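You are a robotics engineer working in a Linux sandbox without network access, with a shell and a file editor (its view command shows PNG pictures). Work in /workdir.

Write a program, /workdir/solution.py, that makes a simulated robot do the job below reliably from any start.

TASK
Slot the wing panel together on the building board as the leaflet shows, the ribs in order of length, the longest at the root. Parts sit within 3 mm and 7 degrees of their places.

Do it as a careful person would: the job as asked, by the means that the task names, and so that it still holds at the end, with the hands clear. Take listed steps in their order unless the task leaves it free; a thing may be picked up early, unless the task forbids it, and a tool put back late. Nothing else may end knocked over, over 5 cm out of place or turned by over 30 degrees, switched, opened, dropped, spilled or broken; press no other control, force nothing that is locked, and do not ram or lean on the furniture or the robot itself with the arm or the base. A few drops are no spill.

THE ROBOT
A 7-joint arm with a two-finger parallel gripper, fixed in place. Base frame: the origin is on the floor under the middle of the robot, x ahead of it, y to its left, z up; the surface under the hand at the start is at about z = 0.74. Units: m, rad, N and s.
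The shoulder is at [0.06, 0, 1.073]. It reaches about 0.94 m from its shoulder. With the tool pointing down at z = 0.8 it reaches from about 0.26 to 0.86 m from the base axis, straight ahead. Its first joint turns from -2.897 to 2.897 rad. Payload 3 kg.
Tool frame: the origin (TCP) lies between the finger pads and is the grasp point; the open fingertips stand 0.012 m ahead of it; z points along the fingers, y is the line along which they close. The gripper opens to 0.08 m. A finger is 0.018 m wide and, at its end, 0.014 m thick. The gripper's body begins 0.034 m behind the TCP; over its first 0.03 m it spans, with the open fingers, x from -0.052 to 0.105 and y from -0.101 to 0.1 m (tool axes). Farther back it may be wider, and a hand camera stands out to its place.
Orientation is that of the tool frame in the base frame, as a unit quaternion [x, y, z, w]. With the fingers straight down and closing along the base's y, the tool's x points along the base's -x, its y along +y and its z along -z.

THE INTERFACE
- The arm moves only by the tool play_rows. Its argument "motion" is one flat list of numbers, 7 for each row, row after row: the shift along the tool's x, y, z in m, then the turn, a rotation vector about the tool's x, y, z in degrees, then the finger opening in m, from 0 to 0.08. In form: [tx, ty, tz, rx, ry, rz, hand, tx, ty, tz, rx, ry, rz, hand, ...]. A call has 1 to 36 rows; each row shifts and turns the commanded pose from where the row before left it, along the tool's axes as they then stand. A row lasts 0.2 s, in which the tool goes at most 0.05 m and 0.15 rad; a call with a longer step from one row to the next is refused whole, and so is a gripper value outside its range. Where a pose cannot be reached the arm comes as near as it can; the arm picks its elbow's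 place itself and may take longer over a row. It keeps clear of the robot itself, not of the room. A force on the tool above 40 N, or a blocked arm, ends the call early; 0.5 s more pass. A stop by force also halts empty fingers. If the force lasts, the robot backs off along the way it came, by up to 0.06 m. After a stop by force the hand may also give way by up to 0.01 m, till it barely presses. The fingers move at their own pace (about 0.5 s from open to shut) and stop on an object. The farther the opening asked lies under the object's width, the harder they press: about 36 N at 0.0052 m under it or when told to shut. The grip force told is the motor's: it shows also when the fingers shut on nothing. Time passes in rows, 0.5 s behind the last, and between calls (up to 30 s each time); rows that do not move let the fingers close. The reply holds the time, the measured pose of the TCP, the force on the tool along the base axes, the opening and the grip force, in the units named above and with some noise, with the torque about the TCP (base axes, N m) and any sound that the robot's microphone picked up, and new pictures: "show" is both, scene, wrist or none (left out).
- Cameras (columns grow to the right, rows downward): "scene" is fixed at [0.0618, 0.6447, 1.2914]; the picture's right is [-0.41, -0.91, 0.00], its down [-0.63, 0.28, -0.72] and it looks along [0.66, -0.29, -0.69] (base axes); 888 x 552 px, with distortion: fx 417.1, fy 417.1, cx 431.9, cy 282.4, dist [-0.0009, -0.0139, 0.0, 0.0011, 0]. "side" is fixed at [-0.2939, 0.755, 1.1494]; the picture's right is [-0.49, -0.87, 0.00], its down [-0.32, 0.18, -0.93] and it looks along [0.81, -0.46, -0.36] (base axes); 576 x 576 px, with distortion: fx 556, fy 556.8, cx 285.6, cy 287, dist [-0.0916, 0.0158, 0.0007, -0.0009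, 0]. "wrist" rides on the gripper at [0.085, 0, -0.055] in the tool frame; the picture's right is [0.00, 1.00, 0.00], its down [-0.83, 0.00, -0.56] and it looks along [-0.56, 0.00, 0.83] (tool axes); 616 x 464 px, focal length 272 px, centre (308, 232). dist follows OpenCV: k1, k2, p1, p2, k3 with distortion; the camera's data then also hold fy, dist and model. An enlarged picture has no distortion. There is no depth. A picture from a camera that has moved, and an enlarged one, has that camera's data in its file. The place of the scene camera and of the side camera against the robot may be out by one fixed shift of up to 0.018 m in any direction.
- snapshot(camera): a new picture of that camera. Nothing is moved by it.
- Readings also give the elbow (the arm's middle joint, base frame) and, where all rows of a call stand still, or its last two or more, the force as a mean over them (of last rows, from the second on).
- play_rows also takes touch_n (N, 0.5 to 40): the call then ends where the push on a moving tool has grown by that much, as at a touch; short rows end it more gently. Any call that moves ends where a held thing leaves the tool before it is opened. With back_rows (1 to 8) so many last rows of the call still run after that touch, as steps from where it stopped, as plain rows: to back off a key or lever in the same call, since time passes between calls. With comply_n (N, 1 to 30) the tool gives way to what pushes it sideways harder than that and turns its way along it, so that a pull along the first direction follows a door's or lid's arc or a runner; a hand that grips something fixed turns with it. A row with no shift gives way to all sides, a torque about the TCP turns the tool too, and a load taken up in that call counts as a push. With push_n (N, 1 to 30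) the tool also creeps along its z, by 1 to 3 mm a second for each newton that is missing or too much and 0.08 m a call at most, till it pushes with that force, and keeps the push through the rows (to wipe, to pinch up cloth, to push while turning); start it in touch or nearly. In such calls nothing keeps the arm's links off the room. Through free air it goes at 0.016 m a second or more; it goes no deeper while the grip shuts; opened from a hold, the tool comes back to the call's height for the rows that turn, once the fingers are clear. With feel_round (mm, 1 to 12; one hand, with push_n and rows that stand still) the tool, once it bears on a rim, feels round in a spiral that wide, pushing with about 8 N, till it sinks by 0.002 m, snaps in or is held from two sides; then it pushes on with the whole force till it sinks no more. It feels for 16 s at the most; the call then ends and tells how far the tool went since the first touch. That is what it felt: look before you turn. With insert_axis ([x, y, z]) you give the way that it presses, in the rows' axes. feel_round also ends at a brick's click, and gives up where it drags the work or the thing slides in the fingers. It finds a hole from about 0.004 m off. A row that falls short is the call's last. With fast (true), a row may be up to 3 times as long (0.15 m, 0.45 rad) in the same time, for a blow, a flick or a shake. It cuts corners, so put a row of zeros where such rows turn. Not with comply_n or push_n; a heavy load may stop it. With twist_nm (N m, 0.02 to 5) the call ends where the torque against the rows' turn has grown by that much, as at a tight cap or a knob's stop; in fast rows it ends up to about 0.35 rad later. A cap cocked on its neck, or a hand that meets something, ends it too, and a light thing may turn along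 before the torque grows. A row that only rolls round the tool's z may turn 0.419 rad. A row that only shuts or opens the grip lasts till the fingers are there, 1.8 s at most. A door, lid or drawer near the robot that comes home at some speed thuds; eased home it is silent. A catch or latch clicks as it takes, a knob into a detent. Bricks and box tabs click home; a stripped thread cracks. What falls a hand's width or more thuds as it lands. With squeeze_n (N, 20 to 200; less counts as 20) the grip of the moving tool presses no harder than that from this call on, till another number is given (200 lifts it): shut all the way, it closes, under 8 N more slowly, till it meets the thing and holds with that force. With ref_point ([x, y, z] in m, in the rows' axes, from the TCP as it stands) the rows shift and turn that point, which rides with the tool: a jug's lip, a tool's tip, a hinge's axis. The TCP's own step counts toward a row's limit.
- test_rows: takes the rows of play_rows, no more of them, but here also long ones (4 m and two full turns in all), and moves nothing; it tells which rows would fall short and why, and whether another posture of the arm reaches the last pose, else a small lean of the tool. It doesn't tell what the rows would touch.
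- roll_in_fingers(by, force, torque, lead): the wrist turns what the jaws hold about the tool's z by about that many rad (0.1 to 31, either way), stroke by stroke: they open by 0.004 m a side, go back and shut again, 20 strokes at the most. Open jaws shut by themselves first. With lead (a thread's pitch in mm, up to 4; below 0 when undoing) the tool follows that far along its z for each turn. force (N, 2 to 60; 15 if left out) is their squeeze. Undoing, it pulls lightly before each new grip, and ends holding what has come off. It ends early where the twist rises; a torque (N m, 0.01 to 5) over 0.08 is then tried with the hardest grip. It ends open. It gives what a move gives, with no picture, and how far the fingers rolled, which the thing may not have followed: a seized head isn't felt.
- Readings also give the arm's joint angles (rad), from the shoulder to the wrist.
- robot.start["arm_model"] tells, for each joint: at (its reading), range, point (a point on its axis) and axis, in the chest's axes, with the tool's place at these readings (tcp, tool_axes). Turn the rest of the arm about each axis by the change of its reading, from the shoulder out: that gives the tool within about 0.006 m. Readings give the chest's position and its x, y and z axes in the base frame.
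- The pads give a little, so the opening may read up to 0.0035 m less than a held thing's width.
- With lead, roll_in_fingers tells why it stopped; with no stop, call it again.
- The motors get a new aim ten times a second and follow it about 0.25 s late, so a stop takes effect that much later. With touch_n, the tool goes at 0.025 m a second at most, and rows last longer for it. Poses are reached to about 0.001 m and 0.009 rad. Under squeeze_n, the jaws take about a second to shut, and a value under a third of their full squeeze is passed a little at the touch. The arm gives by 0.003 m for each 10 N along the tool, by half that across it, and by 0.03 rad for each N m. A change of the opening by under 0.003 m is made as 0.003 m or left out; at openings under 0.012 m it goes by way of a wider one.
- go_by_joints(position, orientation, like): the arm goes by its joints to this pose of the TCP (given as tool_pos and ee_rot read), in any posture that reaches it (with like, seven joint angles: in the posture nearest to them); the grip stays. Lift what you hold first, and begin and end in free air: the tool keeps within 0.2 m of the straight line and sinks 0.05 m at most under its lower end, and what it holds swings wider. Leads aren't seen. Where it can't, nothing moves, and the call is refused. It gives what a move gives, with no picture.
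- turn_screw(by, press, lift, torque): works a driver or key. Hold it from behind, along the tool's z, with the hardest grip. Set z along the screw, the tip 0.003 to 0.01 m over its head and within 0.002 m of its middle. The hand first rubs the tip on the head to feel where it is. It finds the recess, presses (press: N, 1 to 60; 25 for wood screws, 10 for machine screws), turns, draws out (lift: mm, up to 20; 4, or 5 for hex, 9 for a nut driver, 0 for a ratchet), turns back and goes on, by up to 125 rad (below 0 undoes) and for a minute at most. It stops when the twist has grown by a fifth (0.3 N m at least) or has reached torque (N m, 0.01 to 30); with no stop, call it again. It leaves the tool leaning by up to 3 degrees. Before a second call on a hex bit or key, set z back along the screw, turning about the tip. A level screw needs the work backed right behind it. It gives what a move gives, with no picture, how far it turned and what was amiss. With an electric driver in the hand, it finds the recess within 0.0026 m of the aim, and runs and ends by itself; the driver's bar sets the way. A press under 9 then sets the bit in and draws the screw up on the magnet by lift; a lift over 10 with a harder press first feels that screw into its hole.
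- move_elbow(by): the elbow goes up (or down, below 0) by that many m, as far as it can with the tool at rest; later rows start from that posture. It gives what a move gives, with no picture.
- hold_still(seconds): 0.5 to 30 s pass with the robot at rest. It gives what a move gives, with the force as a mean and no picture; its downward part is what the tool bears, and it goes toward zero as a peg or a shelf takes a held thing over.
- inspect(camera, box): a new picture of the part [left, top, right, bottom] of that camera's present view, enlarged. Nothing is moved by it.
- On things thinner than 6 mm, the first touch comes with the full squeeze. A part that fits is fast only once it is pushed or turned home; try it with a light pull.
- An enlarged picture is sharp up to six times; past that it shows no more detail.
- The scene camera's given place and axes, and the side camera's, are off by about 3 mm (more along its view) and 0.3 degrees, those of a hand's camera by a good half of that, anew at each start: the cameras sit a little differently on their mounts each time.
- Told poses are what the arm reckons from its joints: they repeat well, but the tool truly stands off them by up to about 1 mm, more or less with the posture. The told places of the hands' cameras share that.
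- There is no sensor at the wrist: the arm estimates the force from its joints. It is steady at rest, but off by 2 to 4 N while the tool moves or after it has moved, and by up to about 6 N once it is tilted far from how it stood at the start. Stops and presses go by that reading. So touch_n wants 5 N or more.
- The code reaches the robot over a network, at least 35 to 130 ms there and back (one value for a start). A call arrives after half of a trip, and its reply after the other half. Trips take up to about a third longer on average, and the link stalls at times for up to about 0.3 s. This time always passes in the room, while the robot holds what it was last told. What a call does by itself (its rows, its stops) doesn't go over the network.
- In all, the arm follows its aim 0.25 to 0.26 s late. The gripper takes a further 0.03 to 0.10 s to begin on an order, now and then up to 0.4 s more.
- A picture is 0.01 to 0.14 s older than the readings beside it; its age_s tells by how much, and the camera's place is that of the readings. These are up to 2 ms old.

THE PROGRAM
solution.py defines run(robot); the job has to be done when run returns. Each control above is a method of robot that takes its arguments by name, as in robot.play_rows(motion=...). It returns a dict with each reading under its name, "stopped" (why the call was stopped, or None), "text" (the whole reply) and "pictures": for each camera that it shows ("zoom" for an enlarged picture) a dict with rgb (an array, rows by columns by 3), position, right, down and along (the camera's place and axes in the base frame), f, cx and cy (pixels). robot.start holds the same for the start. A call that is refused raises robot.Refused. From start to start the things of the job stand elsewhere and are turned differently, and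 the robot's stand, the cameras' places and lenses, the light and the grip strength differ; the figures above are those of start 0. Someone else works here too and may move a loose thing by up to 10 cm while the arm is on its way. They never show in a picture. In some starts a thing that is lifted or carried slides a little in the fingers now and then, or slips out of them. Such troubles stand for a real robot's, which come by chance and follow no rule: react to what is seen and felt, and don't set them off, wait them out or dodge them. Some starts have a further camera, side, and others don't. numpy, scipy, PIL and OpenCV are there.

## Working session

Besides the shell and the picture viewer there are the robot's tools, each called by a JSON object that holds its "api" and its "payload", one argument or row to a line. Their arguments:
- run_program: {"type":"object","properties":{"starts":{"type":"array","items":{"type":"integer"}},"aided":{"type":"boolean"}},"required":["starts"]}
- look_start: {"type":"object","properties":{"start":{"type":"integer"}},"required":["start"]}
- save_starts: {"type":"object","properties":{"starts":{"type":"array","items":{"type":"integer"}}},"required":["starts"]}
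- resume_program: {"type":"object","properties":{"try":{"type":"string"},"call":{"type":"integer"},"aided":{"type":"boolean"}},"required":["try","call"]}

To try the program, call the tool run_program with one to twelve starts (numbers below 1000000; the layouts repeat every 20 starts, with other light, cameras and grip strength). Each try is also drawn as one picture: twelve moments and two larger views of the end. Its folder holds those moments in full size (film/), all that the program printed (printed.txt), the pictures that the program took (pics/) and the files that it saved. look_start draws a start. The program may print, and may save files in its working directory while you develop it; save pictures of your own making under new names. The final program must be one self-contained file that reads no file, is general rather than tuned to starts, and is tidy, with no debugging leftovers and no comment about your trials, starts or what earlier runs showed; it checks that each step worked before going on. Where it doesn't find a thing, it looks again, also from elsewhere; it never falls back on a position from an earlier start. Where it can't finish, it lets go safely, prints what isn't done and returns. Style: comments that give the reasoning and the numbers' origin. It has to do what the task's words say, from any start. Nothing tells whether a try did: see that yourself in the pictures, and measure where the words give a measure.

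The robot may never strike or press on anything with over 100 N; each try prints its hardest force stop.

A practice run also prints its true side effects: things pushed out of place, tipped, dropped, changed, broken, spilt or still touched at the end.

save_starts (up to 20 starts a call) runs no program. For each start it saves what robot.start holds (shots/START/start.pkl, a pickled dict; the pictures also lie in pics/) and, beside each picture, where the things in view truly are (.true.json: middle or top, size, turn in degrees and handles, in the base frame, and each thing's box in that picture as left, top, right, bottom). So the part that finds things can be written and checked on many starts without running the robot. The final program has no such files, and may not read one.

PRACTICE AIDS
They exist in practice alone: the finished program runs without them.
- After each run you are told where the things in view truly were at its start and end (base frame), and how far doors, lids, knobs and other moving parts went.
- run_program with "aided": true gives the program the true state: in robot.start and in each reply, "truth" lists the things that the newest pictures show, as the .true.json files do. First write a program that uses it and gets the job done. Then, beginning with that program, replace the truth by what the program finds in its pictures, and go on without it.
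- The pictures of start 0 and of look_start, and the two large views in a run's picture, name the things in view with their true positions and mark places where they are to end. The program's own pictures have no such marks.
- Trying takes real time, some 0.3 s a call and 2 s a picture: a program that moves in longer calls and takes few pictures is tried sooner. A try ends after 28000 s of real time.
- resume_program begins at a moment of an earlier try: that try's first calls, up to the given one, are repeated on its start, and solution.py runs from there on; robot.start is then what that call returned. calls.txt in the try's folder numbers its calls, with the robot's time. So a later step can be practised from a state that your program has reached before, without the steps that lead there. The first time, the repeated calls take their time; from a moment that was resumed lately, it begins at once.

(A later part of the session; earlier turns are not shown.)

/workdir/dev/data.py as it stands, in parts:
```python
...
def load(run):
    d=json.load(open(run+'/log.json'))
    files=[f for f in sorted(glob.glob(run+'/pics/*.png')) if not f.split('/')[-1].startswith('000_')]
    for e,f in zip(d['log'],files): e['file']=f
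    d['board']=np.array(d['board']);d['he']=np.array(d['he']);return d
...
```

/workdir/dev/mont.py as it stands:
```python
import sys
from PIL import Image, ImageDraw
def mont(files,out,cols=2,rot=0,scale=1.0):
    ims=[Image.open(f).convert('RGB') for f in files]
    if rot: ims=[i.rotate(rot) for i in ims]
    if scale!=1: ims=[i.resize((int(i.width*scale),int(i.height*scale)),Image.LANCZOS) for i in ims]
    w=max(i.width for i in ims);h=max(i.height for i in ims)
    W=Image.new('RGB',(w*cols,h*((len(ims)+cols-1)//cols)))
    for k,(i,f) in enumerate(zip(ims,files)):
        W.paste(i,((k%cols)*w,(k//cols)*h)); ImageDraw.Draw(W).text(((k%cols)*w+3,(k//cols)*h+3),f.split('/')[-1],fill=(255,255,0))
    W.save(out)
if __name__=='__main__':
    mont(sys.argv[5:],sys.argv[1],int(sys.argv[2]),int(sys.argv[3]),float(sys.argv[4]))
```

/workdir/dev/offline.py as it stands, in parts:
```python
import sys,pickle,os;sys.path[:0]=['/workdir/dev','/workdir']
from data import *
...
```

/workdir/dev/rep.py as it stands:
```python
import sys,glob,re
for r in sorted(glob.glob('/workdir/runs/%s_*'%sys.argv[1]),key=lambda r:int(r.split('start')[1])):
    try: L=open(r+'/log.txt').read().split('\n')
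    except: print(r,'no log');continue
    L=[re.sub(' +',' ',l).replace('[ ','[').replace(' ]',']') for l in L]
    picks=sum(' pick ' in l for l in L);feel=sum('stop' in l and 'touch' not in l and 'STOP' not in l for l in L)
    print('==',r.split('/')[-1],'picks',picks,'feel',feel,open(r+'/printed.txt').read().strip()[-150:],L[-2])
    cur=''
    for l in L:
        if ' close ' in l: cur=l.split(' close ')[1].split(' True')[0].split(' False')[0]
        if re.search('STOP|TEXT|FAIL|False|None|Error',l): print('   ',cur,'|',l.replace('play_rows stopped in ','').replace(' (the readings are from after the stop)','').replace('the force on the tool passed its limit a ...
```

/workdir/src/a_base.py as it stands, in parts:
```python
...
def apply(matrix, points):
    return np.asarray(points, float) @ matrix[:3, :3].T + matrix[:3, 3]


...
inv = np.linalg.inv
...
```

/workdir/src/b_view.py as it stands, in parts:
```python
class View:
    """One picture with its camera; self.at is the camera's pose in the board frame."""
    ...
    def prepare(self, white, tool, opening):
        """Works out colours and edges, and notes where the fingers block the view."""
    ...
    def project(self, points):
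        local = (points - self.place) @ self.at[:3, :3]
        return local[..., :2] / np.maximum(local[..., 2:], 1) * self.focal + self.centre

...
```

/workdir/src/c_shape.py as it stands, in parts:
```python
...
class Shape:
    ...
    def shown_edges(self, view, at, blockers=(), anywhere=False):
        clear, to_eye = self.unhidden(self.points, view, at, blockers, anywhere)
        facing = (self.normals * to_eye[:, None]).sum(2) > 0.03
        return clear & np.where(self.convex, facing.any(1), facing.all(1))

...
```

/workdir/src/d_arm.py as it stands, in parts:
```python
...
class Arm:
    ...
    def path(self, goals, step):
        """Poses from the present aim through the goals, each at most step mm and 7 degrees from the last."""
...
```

{"api": "run_program", "payload": {
  "starts": [22,23,24,25,26,27,28,29,30,32,34,35]
}}

```text
start 22: the program ran to its end; ended at 341 s after 159 calls; force stops 0; side effects: none; picture: runs/012_start22/film.png
truly, at the start (base frame, m): main spar middle [0.219, 0.671, 0.754], turned 46.0 degrees; low spar middle [0.249, 0.637, 0.755], turned 50.0 degrees; trailing edge middle [0.331, 0.552, 0.752], turned 47.0 degrees; leading edge middle [0.296, 0.585, 0.753], turned 45.0 degrees; carbon spar middle [0.271, 0.61, 0.751], turned 45.0 degrees; wing rib middle [0.649, 0.111, 0.759], turned 45.0 degrees; wing rib middle [0.756, 0.247, 0.759], turned 45.0 degrees; wing rib middle [0.594, 0.154, 0.759], turned 41.0 degrees; wing rib middle [0.779, 0.213, 0.759], turned 45.0 degrees; wing rib middle [0.667, 0.073, 0.759], turned 45.0 degrees; wing rib middle [0.608, 0.127, 0.759], turned 45.0 degrees; wing rib middle [0.715, 0.263, 0.759], turned 45.0 degrees; wing servo middle [0.468, 0.524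, 0.755], turned -118.0 degrees; wing servo middle [0.895, 0.225, 0.755], turned 73.0 degrees; battery deck middle [0.172, 0.709, 0.748], turned -45.0 degrees
truly, at the end (base frame, m): main spar middle [0.416, 0.324, 0.759], turned 135.0 degrees; low spar middle [0.441, 0.35, 0.757], turned 135.0 degrees; trailing edge middle [0.486, 0.394, 0.754], turned 127.0 degrees; leading edge middle [0.296, 0.585, 0.753], turned 45.0 degrees; carbon spar middle [0.271, 0.61, 0.751], turned 45.0 degrees; wing rib middle [0.334, 0.455, 0.763], turned 45.0 degrees; wing rib middle [0.756, 0.247, 0.759], turned 45.0 degrees; wing rib middle [0.594, 0.154, 0.759], turned 41.0 degrees; wing rib middle [0.779, 0.213, 0.759], turned 45.0 degrees; wing rib middle [0.667, 0.073, 0.759], turned 45.0 degrees; wing rib middle [0.608, 0.127, 0.759], turned 45.0 degrees; wing rib middle [0.715, 0.263, 0.759], turned 45.0 degrees; wing servo middle [0.468, 0.524, 0.755], turned -118.0 degrees; wing servo middle [0.895, 0.225, 0.755], turned 73.0 degrees; battery deck middle [0.172, 0.709, 0.748], turned -45.0 degrees; small battery middle [0.19, 0.805, 0.753], turned 45.0 degrees
Not done: the rib 2 was not found

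start 23: the program ran to its end; ended at 400 s after 175 calls; force stops 0; side effects: none; picture: runs/012_start23/film.png
truly, at the start (base frame, m): main spar middle [0.154, 0.682, 0.749], turned 48.0 degrees; low spar middle [0.211, 0.67, 0.755], turned 45.0 degrees; trailing edge middle [0.289, 0.592, 0.752], turned 45.0 degrees; leading edge middle [0.261, 0.62, 0.753], turned 45.0 degrees; carbon spar middle [0.235, 0.646, 0.751], turned 45.0 degrees; wing rib middle [0.613, 0.147, 0.759], turned 45.0 degrees; wing rib middle [0.72, 0.282, 0.759], turned 45.0 degrees; wing rib middle [0.555, 0.184, 0.759], turned 52.0 degrees; wing rib middle [0.744, 0.249, 0.759], turned 45.0 degrees; wing rib middle [0.632, 0.108, 0.759], turned 45.0 degrees; wing rib middle [0.573, 0.162, 0.759], turned 45.0 degrees; wing rib middle [0.68, 0.298, 0.759], turned 45.0 degrees; wing servo middle [0.495, 0.548, 0.755], turned -40.0 degrees; wing servo middle [0.333, 0.278, 0.755], turned 136.0 degrees
truly, at the end (base frame, m): main spar middle [0.38, 0.359, 0.759], turned 135.0 degrees; low spar middle [0.405, 0.385, 0.757], turned 135.0 degrees; trailing edge middle [0.45, 0.429, 0.754], turned 127.0 degrees; leading edge middle [0.261, 0.62, 0.753], turned 45.0 degrees; carbon spar middle [0.235, 0.646, 0.751], turned 45.0 degrees; wing rib middle [0.299, 0.49, 0.763], turned 45.0 degrees; wing rib middle [0.72, 0.282, 0.759], turned 45.0 degrees; wing rib middle [0.555, 0.184, 0.759], turned 52.0 degrees; wing rib middle [0.744, 0.249, 0.759], turned 45.0 degrees; wing rib middle [0.338, 0.459, 0.77], turned 45.0 degrees; wing rib middle [0.573, 0.162, 0.759], turned 45.0 degrees; wing rib middle [0.68, 0.298, 0.759], turned 45.0 degrees; wing servo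 middle [0.495, 0.548, 0.755], turned -40.0 degrees; wing servo middle [0.333, 0.278, 0.755], turned 136.0 degrees; wing leaflet middle [0.693, 0.59, 0.873], turned -47.0 degrees
Not done: the rib 2 was not found

start 24: the program ran to its end; ended at 679 s after 337 calls; force stops 0; side effects: none; picture: runs/012_start24/film.png
truly, at the start (base frame, m): main spar middle [0.277, 0.667, 0.749], turned 48.0 degrees; low spar middle [0.299, 0.644, 0.755], turned 47.0 degrees; trailing edge middle [0.374, 0.529, 0.752], turned 45.0 degrees; leading edge middle [0.372, 0.577, 0.753], turned 47.0 degrees; carbon spar middle [0.342, 0.61, 0.751], turned 45.0 degrees; wing rib middle [0.719, 0.111, 0.759], turned 45.0 degrees; wing rib middle [0.826, 0.247, 0.759], turned 45.0 degrees; wing rib middle [0.668, 0.146, 0.759], turned 47.0 degrees; wing rib middle [0.85, 0.213, 0.759], turned 45.0 degrees; wing rib middle [0.738, 0.073, 0.759], turned 45.0 degrees; wing rib middle [0.679, 0.127, 0.759], turned 45.0 degrees; wing rib middle [0.786, 0.263, 0.759], turned 45.0 degrees; wing servo middle [0.55, 0.518, 0.755], turned 37.0 degrees; wing servo middle [0.636, 0.399, 0.755], turned -19.0 degrees
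truly, at the end (base frame, m): main spar middle [0.487, 0.324, 0.759], turned 135.0 degrees; low spar middle [0.512, 0.35, 0.757], turned 135.0 degrees; trailing edge middle [0.557, 0.393, 0.754], turned 127.0 degrees; leading edge middle [0.461, 0.298, 0.759], turned 135.0 degrees; carbon spar middle [0.487, 0.324, 0.774], turned 135.0 degrees; wing rib middle [0.405, 0.455, 0.763], turned 45.0 degrees; wing rib middle [0.438, 0.417, 0.763], turned 45.0 degrees; wing rib middle [0.47, 0.379, 0.763], turned 45.0 degrees; wing rib middle [0.503, 0.341, 0.763], turned 45.0 degrees; wing rib middle [0.536, 0.303, 0.763], turned 45.0 degrees; wing rib middle [0.569, 0.265, 0.763], turned 45.0 degrees; wing rib middle [0.602, 0.227, 0.763], turned 45.0 degrees; wing servo middle [0.553, 0.284, 0.766], turned -45.0 degrees; wing servo middle [0.446, 0.39, 0.766], turned -44.0 degrees; wing leaflet middle [0.738, 0.619, 0.873], turned -48.0 degrees

start 25: the program ran to its end; ended at 329 s after 152 calls; force stops 0; side effects: none; picture: runs/012_start25/film.png
truly, at the start (base frame, m): main spar middle [0.197, 0.671, 0.749], turned 45.0 degrees; low spar middle [0.236, 0.655, 0.755], turned 44.0 degrees; trailing edge middle [0.355, 0.572, 0.748], turned 38.0 degrees; leading edge middle [0.296, 0.585, 0.753], turned 45.0 degrees; carbon spar middle [0.271, 0.61, 0.751], turned 45.0 degrees; wing rib middle [0.649, 0.111, 0.759], turned 45.0 degrees; wing rib middle [0.756, 0.247, 0.759], turned 45.0 degrees; wing rib middle [0.587, 0.143, 0.759], turned 47.0 degrees; wing rib middle [0.779, 0.213, 0.759], turned 45.0 degrees; wing rib middle [0.667, 0.073, 0.759], turned 45.0 degrees; wing rib middle [0.608, 0.127, 0.759], turned 45.0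 degrees; wing rib middle [0.715, 0.263, 0.759], turned 45.0 degrees; wing servo middle [0.556, 0.413, 0.755], turned 44.0 degrees; wing servo middle [0.399, 0.197, 0.755], turned -124.0 degrees; white propeller middle [-0.019, 0.596, 0.747], turned -45.0 degrees; orange propeller middle [0.013, 0.629, 0.747], turned -45.0 degrees
truly, at the end (base frame, m): main spar middle [0.416, 0.324, 0.759], turned 135.0 degrees; low spar middle [0.441, 0.35, 0.757], turned 135.0 degrees; trailing edge middle [0.485, 0.394, 0.754], turned 127.0 degrees; leading edge middle [0.296, 0.585, 0.753], turned 45.0 degrees; carbon spar middle [0.271, 0.61, 0.751], turned 45.0 degrees; wing rib middle [0.335, 0.455, 0.763], turned 45.0 degrees; wing rib middle [0.756, 0.247, 0.759], turned 45.0 degrees; wing rib middle [0.587, 0.143, 0.759], turned 47.0 degrees; wing rib middle [0.779, 0.213, 0.759], turned 45.0 degrees; wing rib middle [0.667, 0.073, 0.759], turned 45.0 degrees; wing rib middle [0.608, 0.127, 0.759], turned 45.0 degrees; wing rib middle [0.715, 0.263, 0.759], turned 45.0 degrees; wing servo middle [0.556, 0.413, 0.755], turned 44.0 degrees; wing servo middle [0.399, 0.197, 0.755], turned -124.0 degrees; blue paint tin middle [0.989, 0.352, 0.767], turned 171.0 degrees; wing leaflet middle [0.705, 0.547, 0.873], turned -48.0 degrees
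Not done: the rib 2 was not found

start 26: the program ran to its end; ended at 703 s after 335 calls; force stops 0; side effects: none; picture: runs/012_start26/film.png
truly, at the start (base frame, m): main spar middle [0.259, 0.622, 0.757], turned 45.0 degrees; low spar middle [0.282, 0.599, 0.755], turned 45.0 degrees; trailing edge middle [0.36, 0.521, 0.752], turned 45.0 degrees; leading edge middle [0.332, 0.549, 0.753], turned 45.0 degrees; carbon spar middle [0.306, 0.575, 0.751], turned 45.0 degrees; wing rib middle [0.684, 0.076, 0.759], turned 45.0 degrees; wing rib middle [0.791, 0.211, 0.759], turned 45.0 degrees; wing rib middle [0.622, 0.127, 0.759], turned 45.0 degrees; wing rib middle [0.814, 0.178, 0.759], turned 45.0 degrees; wing rib middle [0.702, 0.038, 0.759], turned 45.0 degrees; wing rib middle [0.643, 0.092, 0.759], turned 45.0 degrees; wing rib middle [0.75, 0.227, 0.759], turned 45.0 degrees; wing servo middle [0.491, 0.551, 0.755], turned 163.0 degrees; wing servo middle [0.899, 0.178, 0.755], turned 10.0 degrees
truly, at the end (base frame, m): main spar middle [0.451, 0.289, 0.759], turned 135.0 degrees; low spar middle [0.477, 0.314, 0.757], turned 135.0 degrees; trailing edge middle [0.521, 0.359, 0.754], turned 127.0 degrees; leading edge middle [0.425, 0.263, 0.759], turned 135.0 degrees; carbon spar middle [0.452, 0.288, 0.774], turned 135.0 degrees; wing rib middle [0.369, 0.419, 0.763], turned 45.0 degrees; wing rib middle [0.402, 0.381, 0.763], turned 45.0 degrees; wing rib middle [0.435, 0.344, 0.763], turned 45.0 degrees; wing rib middle [0.468, 0.306, 0.763], turned 45.0 degrees; wing rib middle [0.501, 0.268, 0.763], turned 45.0 degrees; wing rib middle [0.534, 0.23, 0.763], turned 45.0 degrees; wing rib middle [0.567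, 0.192, 0.763], turned 45.0 degrees; wing servo middle [0.517, 0.248, 0.766], turned -45.0 degrees; wing servo middle [0.41, 0.354, 0.766], turned -45.0 degrees; wing leaflet middle [0.791, 0.493, 0.873], turned -45.0 degrees

start 27: the program ran to its end; ended at 692 s after 320 calls; force stops 0; side effects: none; picture: runs/012_start27/film.png
truly, at the start (base frame, m): main spar middle [0.228, 0.668, 0.755], turned 48.0 degrees; low spar middle [0.282, 0.67, 0.755], turned 45.0 degrees; trailing edge middle [0.36, 0.592, 0.752], turned 45.0 degrees; leading edge middle [0.343, 0.619, 0.753], turned 45.0 degrees; carbon spar middle [0.306, 0.646, 0.751], turned 45.0 degrees; wing rib middle [0.684, 0.147, 0.759], turned 45.0 degrees; wing rib middle [0.791, 0.282, 0.759], turned 45.0 degrees; wing rib middle [0.622, 0.198, 0.759], turned 45.0 degrees; wing rib middle [0.814, 0.249, 0.759], turned 45.0 degrees; wing rib middle [0.702, 0.108, 0.759], turned 45.0 degrees; wing rib middle [0.643, 0.162, 0.759], turned 45.0 degrees; wing rib middle [0.75, 0.298, 0.759], turned 45.0 degrees; wing servo middle [0.558, 0.488, 0.755], turned -50.0 degrees; wing servo middle [0.634, 0.434, 0.755], turned 74.0 degrees
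truly, at the end (base frame, m): main spar middle [0.45, 0.359, 0.759], turned 135.0 degrees; low spar middle [0.476, 0.385, 0.757], turned 135.0 degrees; trailing edge middle [0.521, 0.429, 0.754], turned 127.0 degrees; leading edge middle [0.343, 0.619, 0.753], turned 45.0 degrees; carbon spar middle [0.306, 0.646, 0.751], turned 45.0 degrees; wing rib middle [0.369, 0.49, 0.763], turned 45.0 degrees; wing rib middle [0.402, 0.452, 0.763], turned 45.0 degrees; wing rib middle [0.435, 0.414, 0.763], turned 45.0 degrees; wing rib middle [0.814, 0.249, 0.759], turned 45.0 degrees; wing rib middle [0.702, 0.108, 0.759], turned 45.0 degrees; wing rib middle [0.643, 0.162, 0.759], turned 45.0 degrees; wing rib middle [0.475, 0.384, 0.771], turned 44.0 degrees; wing servo middle [0.558, 0.488, 0.755], turned -50.0 degrees; wing servo middle [0.634, 0.434, 0.755], turned 74.0 degrees; wing leaflet middle [0.715, 0.609, 0.873], turned -41.0 degrees
Not done: the rib 4 does not go into its place

start 28: the program ran to its end; ended at 758 s after 363 calls; force stops 0; side effects: none; picture: runs/012_start28/film.png
truly, at the start (base frame, m): main spar middle [0.259, 0.693, 0.757], turned 45.0 degrees; low spar middle [0.282, 0.67, 0.755], turned 45.0 degrees; trailing edge middle [0.389, 0.616, 0.752], turned 43.0 degrees; leading edge middle [0.332, 0.62, 0.753], turned 45.0 degrees; carbon spar middle [0.306, 0.646, 0.751], turned 45.0 degrees; wing rib middle [0.684, 0.147, 0.759], turned 45.0 degrees; wing rib middle [0.791, 0.282, 0.759], turned 45.0 degrees; wing rib middle [0.622, 0.198, 0.759], turned 45.0 degrees; wing rib middle [0.814, 0.249, 0.759], turned 45.0 degrees; wing rib middle [0.702, 0.108, 0.759], turned 45.0 degrees; wing rib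 middle [0.643, 0.162, 0.759], turned 45.0 degrees; wing rib middle [0.75, 0.298, 0.759], turned 45.0 degrees; wing servo middle [0.69, 0.338, 0.755], turned -108.0 degrees; wing servo middle [0.667, 0.42, 0.755], turned 91.0 degrees; battery deck middle [0.207, 0.745, 0.748], turned -45.0 degrees; orange propeller middle [0.081, 0.696, 0.747], turned -45.0 degrees
truly, at the end (base frame, m): main spar middle [0.452, 0.359, 0.759], turned 135.0 degrees; low spar middle [0.477, 0.385, 0.757], turned 135.0 degrees; trailing edge middle [0.521, 0.429, 0.754], turned 127.0 degrees; leading edge middle [0.425, 0.333, 0.759], turned 135.0 degrees; carbon spar middle [0.451, 0.36, 0.774], turned 135.0 degrees; wing rib middle [0.37, 0.49, 0.763], turned 45.0 degrees; wing rib middle [0.402, 0.452, 0.763], turned 45.0 degrees; wing rib middle [0.435, 0.414, 0.763], turned 45.0 degrees; wing rib middle [0.468, 0.376, 0.763], turned 45.0 degrees; wing rib middle [0.502, 0.338, 0.763], turned 45.0 degrees; wing rib middle [0.534, 0.301, 0.763], turned 45.0 degrees; wing rib middle [0.567, 0.263, 0.763], turned 44.0 degrees; wing servo middle [0.518, 0.319, 0.766], turned -45.0 degrees; wing servo middle [0.41, 0.425, 0.766], turned -45.0 degrees; wing leaflet middle [0.747, 0.592, 0.873], turned -39.0 degrees

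start 29: the program ran to its end; ended at 623 s after 298 calls; force stops 0; side effects: none; picture: runs/012_start29/film.png
truly, at the start (base frame, m): main spar middle [0.246, 0.629, 0.749], turned 46.0 degrees; low spar middle [0.259, 0.572, 0.755], turned 49.0 degrees; trailing edge middle [0.355, 0.518, 0.752], turned 44.0 degrees; leading edge middle [0.332, 0.549, 0.753], turned 45.0 degrees; carbon spar middle [0.306, 0.575, 0.751], turned 45.0 degrees; wing rib middle [0.684, 0.076, 0.759], turned 45.0 degrees; wing rib middle [0.791, 0.211, 0.759], turned 45.0 degrees; wing rib middle [0.622, 0.127, 0.759], turned 45.0 degrees; wing rib middle [0.814, 0.178, 0.759], turned 45.0 degrees; wing rib middle [0.702, 0.038, 0.759], turned 45.0 degrees; wing rib middle [0.643, 0.092, 0.759], turned 45.0 degrees; wing rib middle [0.75, 0.227, 0.759], turned 45.0 degrees; wing servo middle [0.517, 0.509, 0.755], turned -72.0 degrees; wing servo middle [0.57, 0.418, 0.755], turned -163.0 degrees
truly, at the end (base frame, m): main spar middle [0.451, 0.289, 0.759], turned 135.0 degrees; low spar middle [0.477, 0.314, 0.757], turned 135.0 degrees; trailing edge middle [0.521, 0.358, 0.754], turned 127.0 degrees; leading edge middle [0.332, 0.549, 0.753], turned 45.0 degrees; carbon spar middle [0.306, 0.575, 0.751], turned 45.0 degrees; wing rib middle [0.369, 0.419, 0.763], turned 45.0 degrees; wing rib middle [0.402, 0.381, 0.763], turned 45.0 degrees; wing rib middle [0.435, 0.343, 0.763], turned 45.0 degrees; wing rib middle [0.468, 0.305, 0.763], turned 45.0 degrees; wing rib middle [0.501, 0.267, 0.763], turned 45.0 degrees; wing rib middle [0.534, 0.23, 0.763], turned 45.0 degrees; wing rib middle [0.567, 0.192, 0.763], turned 45.0 degrees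; wing servo middle [0.517, 0.509, 0.755], turned -72.0 degrees; wing servo middle [0.412, 0.355, 0.766], turned -45.0 degrees; wing leaflet middle [0.705, 0.566, 0.873], turned -46.0 degrees
Not done: the servo 2 was not found

start 30: the program ran to its end; ended at 702 s after 338 calls; force stops 0; side effects: none; picture: runs/012_start30/film.png
truly, at the start (base frame, m): main spar middle [0.266, 0.662, 0.749], turned 45.0 degrees; low spar middle [0.298, 0.633, 0.755], turned 46.0 degrees; trailing edge middle [0.36, 0.521, 0.752], turned 45.0 degrees; leading edge middle [0.332, 0.549, 0.753], turned 45.0 degrees; carbon spar middle [0.308, 0.568, 0.751], turned 45.0 degrees; wing rib middle [0.684, 0.076, 0.759], turned 45.0 degrees; wing rib middle [0.791, 0.211, 0.759], turned 45.0 degrees; wing rib middle [0.623, 0.111, 0.759], turned 49.0 degrees; wing rib middle [0.814, 0.178, 0.759], turned 45.0 degrees; wing rib middle [0.702, 0.038, 0.759], turned 45.0 degrees; wing rib middle [0.643, 0.092, 0.759], turned 45.0 degrees; wing rib middle [0.75, 0.227, 0.759], turned 45.0 degrees; wing servo middle [0.468, 0.494, 0.755], turned -40.0 degrees; wing servo middle [0.631, 0.435, 0.755], turned -109.0 degrees; battery deck middle [0.207, 0.674, 0.748], turned -45.0 degrees; orange propeller middle [0.081, 0.626, 0.747], turned -45.0 degrees
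truly, at the end (base frame, m): main spar middle [0.451, 0.289, 0.759], turned 135.0 degrees; low spar middle [0.477, 0.314, 0.757], turned 135.0 degrees; trailing edge middle [0.521, 0.359, 0.754], turned 127.0 degrees; leading edge middle [0.425, 0.263, 0.759], turned 135.0 degrees; carbon spar middle [0.451, 0.288, 0.774], turned 135.0 degrees; wing rib middle [0.369, 0.419, 0.763], turned 45.0 degrees; wing rib middle [0.402, 0.381, 0.763], turned 45.0 degrees; wing rib middle [0.435, 0.343, 0.763], turned 45.0 degrees; wing rib middle [0.468, 0.305, 0.763], turned 45.0 degrees; wing rib middle [0.501, 0.268, 0.763], turned 46.0 degrees; wing rib middle [0.534, 0.23, 0.763], turned 45.0 degrees; wing rib middle [0.567, 0.192, 0.763], turned 45.0 degrees; wing servo middle [0.517, 0.249, 0.766], turned -45.0 degrees; wing servo middle [0.411, 0.354, 0.766], turned -45.0 degrees; wing leaflet middle [0.723, 0.56, 0.873], turned -48.0 degrees

start 32: the program ran to its end; ended at 816 s after 397 calls; force stops 1, the hardest at 40 N; side effects: none; picture: runs/012_start32/film.png
truly, at the start (base frame, m): main spar middle [0.523, 0.457, 0.757], turned 0.0 degrees; low spar middle [0.526, 0.419, 0.755], turned -2.0 degrees; trailing edge middle [0.523, 0.314, 0.752], turned 0.0 degrees; leading edge middle [0.526, 0.346, 0.753], turned -1.0 degrees; carbon spar middle [0.523, 0.39, 0.751], turned 0.0 degrees; wing rib middle [0.437, -0.23, 0.759], turned 0.0 degrees; wing rib middle [0.609, -0.21, 0.759], turned 0.0 degrees; wing rib middle [0.43, -0.15, 0.759], turned 0.0 degrees; wing rib middle [0.602, -0.25, 0.759], turned 0.0 degrees; wing rib middle [0.423, -0.27, 0.759], turned 0.0 degrees; wing rib middle [0.42, -0.19, 0.759],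 turned 0.0 degrees; wing rib middle [0.591, -0.17, 0.759], turned 0.0 degrees; wing servo middle [0.594, 0.099, 0.755], turned -100.0 degrees; wing servo middle [0.611, 0.006, 0.755], turned -93.0 degrees
truly, at the end (base frame, m): main spar middle [0.423, 0.085, 0.759], turned 90.0 degrees; low spar middle [0.459, 0.085, 0.757], turned 90.0 degrees; trailing edge middle [0.521, 0.085, 0.754], turned 82.0 degrees; leading edge middle [0.386, 0.086, 0.759], turned 90.0 degrees; carbon spar middle [0.423, 0.086, 0.774], turned 90.0 degrees; wing rib middle [0.457, 0.235, 0.763], turned 0.0 degrees; wing rib middle [0.454, 0.185, 0.763], turned 0.0 degrees; wing rib middle [0.45, 0.135, 0.763], turned 0.0 degrees; wing rib middle [0.447, 0.085, 0.763], turned 0.0 degrees; wing rib middle [0.443, 0.034, 0.763], turned 0.0 degrees; wing rib middle [0.44, -0.015, 0.763], turned 0.0 degrees; wing rib middle [0.436, -0.065, 0.763], turned 1.0 degrees; wing servo middle [0.441, 0.16, 0.766], turned -90.0 degrees; wing servo middle [0.441, 0.009, 0.766], turned -90.0 degrees; wing leaflet middle [0.818, 0.083, 0.873], turned -91.0 degrees

start 34: the program ran to its end; ended at 329 s after 157 calls; force stops 0; side effects: none; picture: runs/012_start34/film.png
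truly, at the start (base frame, m): main spar middle [0.189, 0.825, 0.757], turned 45.0 degrees; low spar middle [0.211, 0.811, 0.755], turned 45.0 degrees; trailing edge middle [0.291, 0.739, 0.752], turned 44.0 degrees; leading edge middle [0.261, 0.762, 0.753], turned 45.0 degrees; carbon spar middle [0.238, 0.785, 0.751], turned 48.0 degrees; wing rib middle [0.613, 0.288, 0.759], turned 45.0 degrees; wing rib middle [0.72, 0.423, 0.759], turned 45.0 degrees; wing rib middle [0.545, 0.322, 0.759], turned 46.0 degrees; wing rib middle [0.744, 0.39, 0.759], turned 45.0 degrees; wing rib middle [0.632, 0.25, 0.759], turned 45.0 degrees; wing rib middle [0.573, 0.304, 0.759], turned 45.0 degrees; wing rib middle [0.68, 0.439, 0.759], turned 45.0 degrees; wing servo middle [0.628, 0.556, 0.755], turned -44.0 degrees; wing servo middle [0.459, 0.678, 0.755], turned -104.0 degrees
truly, at the end (base frame, m): main spar middle [0.38, 0.501, 0.759], turned 135.0 degrees; low spar middle [0.405, 0.526, 0.757], turned 135.0 degrees; trailing edge middle [0.45, 0.57, 0.754], turned 127.0 degrees; leading edge middle [0.261, 0.762, 0.753], turned 45.0 degrees; carbon spar middle [0.238, 0.785, 0.751], turned 48.0 degrees; wing rib middle [0.299, 0.632, 0.763], turned 45.0 degrees; wing rib middle [0.331, 0.593, 0.763], turned 45.0 degrees; wing rib middle [0.545, 0.322, 0.759], turned 46.0 degrees; wing rib middle [0.744, 0.39, 0.759], turned 45.0 degrees; wing rib middle [0.632, 0.25, 0.759], turned 45.0 degrees; wing rib middle [0.573, 0.304, 0.759], turned 45.0 degrees; wing rib middle [0.68, 0.439, 0.759], turned 45.0 degrees; wing servo middle [0.628, 0.556, 0.755], turned -44.0 degrees; wing servo middle [0.459, 0.678, 0.755], turned -104.0 degrees; blue paint tin middle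 [0.953, 0.529, 0.767], turned 171.0 degrees; wing leaflet middle [0.624, 0.815, 0.873], turned -47.0 degrees
Not done: the rib 3 cannot be gripped where it lies

start 35: the program ran to its end; ended at 239 s after 110 calls; force stops 0; side effects: none; picture: runs/012_start35/film.png
truly, at the start (base frame, m): main spar middle [0.188, 0.693, 0.757], turned 45.0 degrees; low spar middle [0.211, 0.67, 0.755], turned 45.0 degrees; trailing edge middle [0.281, 0.59, 0.752], turned 45.0 degrees; leading edge middle [0.261, 0.62, 0.753], turned 45.0 degrees; carbon spar middle [0.232, 0.639, 0.751], turned 43.0 degrees; wing rib middle [0.613, 0.147, 0.759], turned 45.0 degrees; wing rib middle [0.72, 0.282, 0.759], turned 45.0 degrees; wing rib middle [0.549, 0.178, 0.759], turned 49.0 degrees; wing rib middle [0.744, 0.249, 0.759], turned 45.0 degrees; wing rib middle [0.632, 0.108, 0.759], turned 45.0 degrees; wing rib middle [0.573, 0.162, 0.759], turned 45.0 degrees; wing rib middle [0.68, 0.298, 0.759], turned 45.0 degrees; wing servo middle [0.514, 0.521, 0.755], turned 172.0 degrees; wing servo middle [0.645, 0.069, 0.755], turned 124.0 degrees; wing leaflet middle [0.67, 0.582, 0.873], turned -49.0 degrees
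truly, at the end (base frame, m): main spar middle [0.381, 0.359, 0.759], turned 135.0 degrees; low spar middle [0.406, 0.385, 0.757], turned 135.0 degrees; trailing edge middle [0.45, 0.429, 0.754], turned 127.0 degrees; leading edge middle [0.261, 0.62, 0.753], turned 45.0 degrees; carbon spar middle [0.232, 0.639, 0.751], turned 43.0 degrees; wing rib middle [0.613, 0.147, 0.759], turned 45.0 degrees; wing rib middle [0.72, 0.282, 0.759], turned 45.0 degrees; wing rib middle [0.549, 0.178, 0.759], turned 49.0 degrees; wing rib middle [0.744, 0.249, 0.759], turned 45.0 degrees; wing rib middle [0.632, 0.108, 0.759], turned 45.0 degrees; wing rib middle [0.573, 0.162, 0.759], turned 45.0 degrees; wing rib middle [0.68, 0.298, 0.759], turned 45.0 degrees; wing servo middle [0.514, 0.521, 0.755], turned 172.0 degrees; wing servo middle [0.645, 0.069, 0.755], turned 124.0 degrees; blue paint tin middle [0.953, 0.387, 0.767], turned 171.0 degrees
Not done: the rib 1 cannot be gripped where it lies
```

```bash
cd /workdir; python3 dev/rep.py 012
```

```text
== 012_start22 picks 4 feel 0 Not done: the rib 2 was not found  341.4 c159 END cpu 33
    rib 2 |  277.8 c133 close rib 2 False [327.6 114.9 -13. 84.8 -0.9 -0.6] [] q [0.6 0.7 -0.3 1.6 0.3 0.9 1.1] t0.4
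    rib 2 |  rib 2 None [94, 55]
== 012_start23 picks 5 feel 2 Not done: the rib 2 was not found  399.3 c175 END cpu 33
    rib 2 |  334.4 c151 close rib 2 False [-100. 0.2 0. 90. 0. 0.] [] [0. 0. 0.] q [0.7 0.2 0.3 2.3 -0.1 0.6 -1.3] t0.4
    rib 2 |  rib 2 None [91]
== 012_start24 picks 14 feel 0   678.9 c337 END cpu 30
== 012_start25 picks 4 feel 0 Not done: the rib 2 was not found  329.0 c152 END cpu 31
     |  rib 2 None [] 
     |  rib 4 None [] 
     |  rib 7 None [] 
    rib 1 |  rib 2 None []
== 012_start26 picks 14 feel 0   702.4 c335 END cpu 30
== 012_start27 picks 8 feel 1 Not done: the rib 4 does not go into its place  691.7 c320 END cpu 54
     |  rib 7 None [97, 78, 62, 60, 57] 
    brown spar |  164.4 c77 STOP row 15: the held thing left the tool [-1.9 -0.3 71.] [-0.4 -1.1 -0.5] w0.0
    brown spar |  182.6 c85 close brown spar False [-2.1 -0.3 53.7 -179.7 -0.1 -0.1] [] [2.1 54.1 0.4] q [0.5 0. 0.3 2.4 -0. 0.7 -0.] t0.5
    rib 3 |  425.1 c193 close rib 3 False [335.5 145.4 -3.9 90.2 -0.3 0.6] [] q [0.1 0.9 0.2 1.1 -0.2 1.2 -1.2] t0.4
    rib 4 |  539.3 c246 PICKFAIL [-2. -0.2 6.4 87.5 -0. -3.9] w9.9 [-0. -0.1 39.1]
    rib 4 |  557.1 c255 PICKFAIL [-2.4 -0.7 9.5 87.4 2.4 -2.9] w9.6 [0.1 0.4 39.5]
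    rib 4 |  576.2 c264 PICKFAIL [-1.4 -0.8 7.8 88.1 1. -5.1] w9.4 [-0.5 0.1 39.5]
    rib 4 |  594.7 c273 PICKFAIL [-1.5 -1. 7.8 88.3 1.1 -5.] w9.9 [0.3 0. 39.3]
    rib 4 |  613.6 c282 PICKFAIL [-1.4 -0.9 7.5 88.3 1.1 -5.1] w9.8 [0.3 0.5 40.1]
    rib 4 |  632.7 c291 PICKFAIL [-1.4 -0.9 7.6 88.2 0.9 -5.4] w9.6 [-0.3 -0.3 40.5]
    rib 4 |  651.9 c300 PICKFAIL [-1.4 -0.9 7.5 88.3 1.1 -5.1] w9.1 [0.3 0.1 39.7]
    rib 4 |  670.2 c309 PICKFAIL [-1.6 -1. 7.7 88.4 1.1 -4.8] w8.6 [-0. -0.5 40.]
    rib 4 |  689.3 c318 PICKFAIL [-1.5 -0.7 7.6 88.5 1.4 -4.6] w9.9 [-0.2 -0.4 40.1]
== 012_start28 picks 15 feel 0   758.0 c363 END cpu 34
    carbon spar |  681.4 c326 STOP row 8: the held thing left the tool [-175.6 45.8 71.8] [1.4 2. 0.1] w0.0
    carbon spar |  697.2 c333 close carbon spar False [-190.4 66.5 61.1 125.3 -0. 0.4] [] q [1.1 0.3 0. 2. -0. 0.8 1.3] t0.3
== 012_start29 picks 11 feel 1 Not done: the servo 2 was not found  622.8 c298 END cpu 33
     |  servo 2 None [78] 
    servo 2 |  622.8 c298 close servo 2 False [6.3 56.9 -9.7 91.4 -2.5 -2.4] [] q [0.7 0.3 -0.1 2.3 0. 0.6 -1.6] t0.3
== 012_start30 picks 14 feel 0   702.3 c338 END cpu 30
== 012_start32 picks 15 feel 1   815.6 c397 END cpu 41
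    rib 1 |  261.4 c122 STOP row 1: F 40 N [315.7 -1.9 18.7] [-0.6 0.6 0.7] w2.5
    rib 7 |  497.0 c241 close rib 7 False [252.6 166.4 -9.8 87.5 -2.6 2.1] [] q [-0.6 0.4 0.2 2.1 -0.1 0.7 -1.8] t0.3
    servo 2 |  654.6 c317 STOP row 3: the held thing left the tool [77.6 143.3 72.3] [0.2 -0.1 -1.] w0.0
    servo 2 |  669.9 c325 close servo 2 False [77.7 143.2 47.2 87.6 -0.3 -0.1] [] q [0.3 0. -0.3 2.4 0. 0.7 -1.3] t0.3
== 012_start34 picks 5 feel 0 Not done: the rib 3 cannot be gripped where it lies  328.4 c157 END cpu 26
    trailing edge |  103.8 c52 STOP row 16: the held thing left the tool [24.1 95.1 51.4] [-3. -0.2 -0.1] w0.0
    trailing edge |  123.3 c60 close trailing edge False [-0.1 98.5 38.9 171.8 0.2 0.2] [] [0.3 39.5 0.3] q [1.2 0.5 -0.3 1.8 0.2 0.9 0.2] t0.3
    rib 3 |  328.4 c157 plan None t0.0
    rib 3 |  328.4 c157 plan None t0.0
== 012_start35 picks 3 feel 0 Not done: the rib 1 cannot be gripped where it lies  238.9 c110 END cpu 21
    rib 1 |  238.9 c110 plan None t0.0
    rib 1 |  238.9 c110 plan None t0.0
```

```bash
cd /workdir && cat > dev/new.py <<'EOF'
import sys,pickle,os,glob,json,time;sys.path[:0]=['/workdir/dev','/workdir']
import numpy as np
from PIL import Image
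from mont import mont
np.set_printoptions(precision=1,suppress=True,linewidth=220)
exec(compile(''.join(open(f).read() for f in sorted(glob.glob('/workdir/src/*.py'))),'src','exec'))
def n6(m): return None if m is None else np.r_[m[:3,3],Rotation.from_matrix(m[:3,:3]).as_euler('ZYX',degrees=True)]
class Try:
    def __init__(s,name):
        s.dir=glob.glob('/workdir/runs/%s'%name.replace('_','_start'))[0];s.log=json.load(open(s.dir+'/log.json'))
        F=[f for f in sorted(glob.glob(s.dir+'/pics/*.png'),key=lambda f:int(f.split('/')[-1].split('_')[0])) if not f.split('/')[-1].startswith('000_')]
        for e,f in zip(s.log,F[-len(s.log):]): e['file']=f
    def sel(s,tag,lo=0,hi=1e9): return [e for e in s.log if e['tag'].startswith(tag) and lo<=e['call']<=hi]
    def view(s,e):
        t=np.array(e['told']);v=View(dict(rgb=np.array(Image.open(e['file']).convert('RGB')),position=t[:3,3]/1000,right=t[:3,0],down=t[:3,1],along=t[:3,2],f=e['f'],cx=e['c'][0]+.5,cy=e['c'][1]+.5),np.array(e['tool'])[:3,3])
        v.at=np.array(e['at']);v.tool=inv(np.array(e['board']))@np.array(e['tool']);v.prepare(np.array(e['white']),v.tool,e['grip']);v.e=e;return v
    def views(s,*a): return [s.view(e) for e in s.sel(*a)]
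def draw(v,sh,at,im=None,col=(255,255,0),k=1):
    im=cv2.resize(v.rgb,None,fx=k,fy=k) if im is None else im
    for p in (v.project(apply(at,sh.points[sh.shown_edges(v,at)]))+.5)*k-.5: cv2.circle(im,(int(p[0]*16),int(p[1]*16)),10,col,-1,cv2.LINE_AA,4)
    return im
EOF
python3 - <<'EOF'
import sys;sys.path.insert(0,'/workdir/dev')
from new import *
F=[]
for n in ('012_22','012_25','012_29','012_35'):
    t=Try(n);E=t.sel('survey',0,50);print(n,len(E),[np.array(e['at'])[:3,3].round().tolist() for e in E]);F+=[e['file'] for e in E[2:8]]
mont(F,'/tmp/m.png',6,0,0.42)
EOF
for s in 22 23 27 34 35; do grep -A14 -m1 survey runs/012_start$s/log.txt | grep rib | sed 's/  */ /g' | tr '\n' ';'; echo; done; grep -h leaflet runs/012_*/log.txt | sed 's/  */ /g'
```

```text
012_22 10 [[-473.0, 4.0, 414.0], [-110.0, 96.0, 311.0], [2.0, 77.0, 208.0], [-1.0, 269.0, 271.0], [339.0, 294.0, 231.0], [316.0, 48.0, 229.0], [423.0, -4.0, 253.0], [119.0, -7.0, 290.0], [1.0, -252.0, 351.0], [-2.0, 116.0, 298.0]]
012_25 10 [[-478.0, 3.0, 417.0], [-107.0, 96.0, 313.0], [0.0, 74.0, 208.0], [-0.0, 272.0, 274.0], [342.0, 297.0, 232.0], [315.0, 44.0, 230.0], [424.0, -5.0, 256.0], [117.0, -5.0, 293.0], [-1.0, -254.0, 353.0], [0.0, 119.0, 302.0]]
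012_29 10 [[-466.0, 55.0, 347.0], [-108.0, 94.0, 313.0], [1.0, 74.0, 208.0], [-0.0, 272.0, 273.0], [315.0, 43.0, 231.0], [95.0, 259.0, 333.0], [117.0, -5.0, 291.0], [426.0, -6.0, 254.0], [0.0, -254.0, 352.0], [0.0, 119.0, 300.0]]
012_35 10 [[-474.0, 4.0, 413.0], [-109.0, 94.0, 310.0], [0.0, 269.0, 270.0], [-0.0, 77.0, 207.0], [315.0, 47.0, 228.0], [341.0, 294.0, 231.0], [423.0, -5.0, 253.0], [119.0, -5.0, 289.0], [0.0, -141.0, 300.0], [1.0, 226.0, 351.0]]
 rib 1 [315.1 -19.8 -4.6 90. 0.1 0.2] [102, 89, 67, 58, 52] ; rib 2 [327.6 114.9 -13. 84.8 -0.9 -0.6] [51] ; rib 3 [244.1 -21.5 -4.5 86. 0. -0.1] [101, 86, 60, 57] ; rib 4 [294.6 167.3 -8.2 89.8 -2.1 -0.5] [108, 87, 59, 54, 54] ; rib 5 [355.1 -19.9 -4.5 89.9 0.1 0.2] [105, 105, 85, 73] ; rib 6 [275. -19.8 -4.6 90.1 0. 0.1] [104, 57] ; rib 7 [254.7 155.2 -4.3 89.9 0.1 0.4] [99, 85, 82] ;
 rib 1 [314.7 -19.8 -4.1 90. 0.1 0.6] [99, 80, 65, 56, 52] ; rib 2 [355.4 -40.4 -1.6 90.2 1.2 0.7] [54] ; rib 3 [250.1 -27.5 -4.1 96.6 0.1 0.2] [94, 84, 56, 54] ; rib 4 [294.6 167.4 -8.6 89.9 -1.4 -0.1] [84, 77, 62] ; rib 5 [335.1 163.1 -8.6 90.3 -2.5 1.1] [98, 93, 81, 63] ; rib 6 [274.8 -19.8 -4.1 89.9 0.2 0.3] [100, 93] ; rib 7 [254.6 155.4 -4.8 89.9 -0.2 0.5] [92, 80, 78, 67, 63] ;
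 rib 1 [315.2 -19.9 -4.3 90. 0.1 -0.3] [99, 63, 62, 62, 55] ; rib 2 [295.2 154.9 -4.3 90. 0.1 -0. ] [102, 65, 54] ; rib 3 [335.5 145.4 -3.9 90.2 -0.3 0.6] [67, 58, 53] ; rib 4 [255.2 133.8 -3. 90.2 -0.1 0.9] [102, 50] ; rib 5 [355.2 -20. -4.2 90. 0.1 -0.1] [104, 69, 56, 54] ; rib 6 [275. -20. -4.2 90. 0.2 0. ] [102, 78, 58, 55, 54] ; rib 7 None [97, 78, 62, 60, 57] ;
 rib 1 [315.6 -19.7 -4.7 90. 0. 0.1] [106, 66, 60, 56, 53] ; rib 2 [295.3 155.3 -4.3 90. 0. -0.1] [107, 69] ; rib 3 [335.6 142.9 -3.8 90.1 -1.1 0.5] [69, 51] ; rib 4 [339.9 156.1 -10.5 90.9 -1.1 0.9] [105, 75] ; rib 5 [355.7 -19.8 -4.6 89.9 0. -0. ] [108] ; rib 6 [274.6 -19.9 -2.9 89.1 1.7 -0.6] [87, 58] ; rib 7 [255.2 155.2 -4.4 90. 0.1 -0.1] [99, 54] ;
 rib 1 [315.3 -19.8 -4.2 90.1 0. 0.3] [85, 54, 50] ; rib 2 [295.4 152.5 -2.3 90.1 -0.4 -0.1] [74] ; rib 3 [249.2 -35.8 -4.3 94.4 -0. 0.1] [90, 50] ; rib 4 [319.6 -20. -10.3 90.4 -0.6 0.7] [52] ; rib 5 [355.3 -19.8 -4.2 90. 0. 0.3] [91, 73] ; rib 6 [275.3 -19.8 -4.3 90.1 0. 0.1] [89, 87, 84] ; rib 7 [334.8 176.5 -3. 90.1 -0.7 0.9] [84, 82, 70, 69, 53] ;
 32.9 c20 leaflet [ 43. 288.6 -10. -2.2 0. -26. ] shoulder [ -22.5 -480. 322.6]
 29.1 c18 leaflet [ 13. 294.7 -10. -1.9 0. -26. ] shoulder [ 28. -479.5 323.7]
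 33.3 c20 leaflet [-29.1 295.7 -10. -2.7 0. -26. ] shoulder [ -71.8 -530.9 322.8]
 33.4 c20 leaflet [ 38. 270.5 -10. -3. 0. -26. ] shoulder [ -22.1 -480.3 322.8]
 34.4 c20 leaflet [ 27. 294.3 -10. -0.2 0. -26. ] shoulder [ -72.3 -481. 322.1]
 32.9 c20 leaflet [ 16. 271.9 -10. 4.5 0. -26. ] shoulder [ -22.4 -530.4 322.4]
 33.5 c20 leaflet [ 53. 282.7 -10. 5.9 0. -26. ] shoulder [ -22. -530.2 323. ]
 32.9 c20 leaflet [-17. 284.8 -10. -0.7 0. -26. ] shoulder [ -72. -480.5 322.5]
 34.4 c20 leaflet [ -4. 292.6 -10. -2.3 0. -26. ] shoulder [ -72.7 -480.4 322.3]
 27.8 c18 leaflet [ -2. 303.5 -10. -0.9 0. -26. ] shoulder [ 85.4 -362.7 322.4]
 29.1 c18 leaflet [-59. 303.3 -10. -2.3 0. -26. ] shoulder [ 127.9 -580.3 322.8]
 28.8 c18 leaflet [-13. 274.6 -10. -4.2 0. -26. ] shoulder [ 27.9 -481.1 322. ]
```

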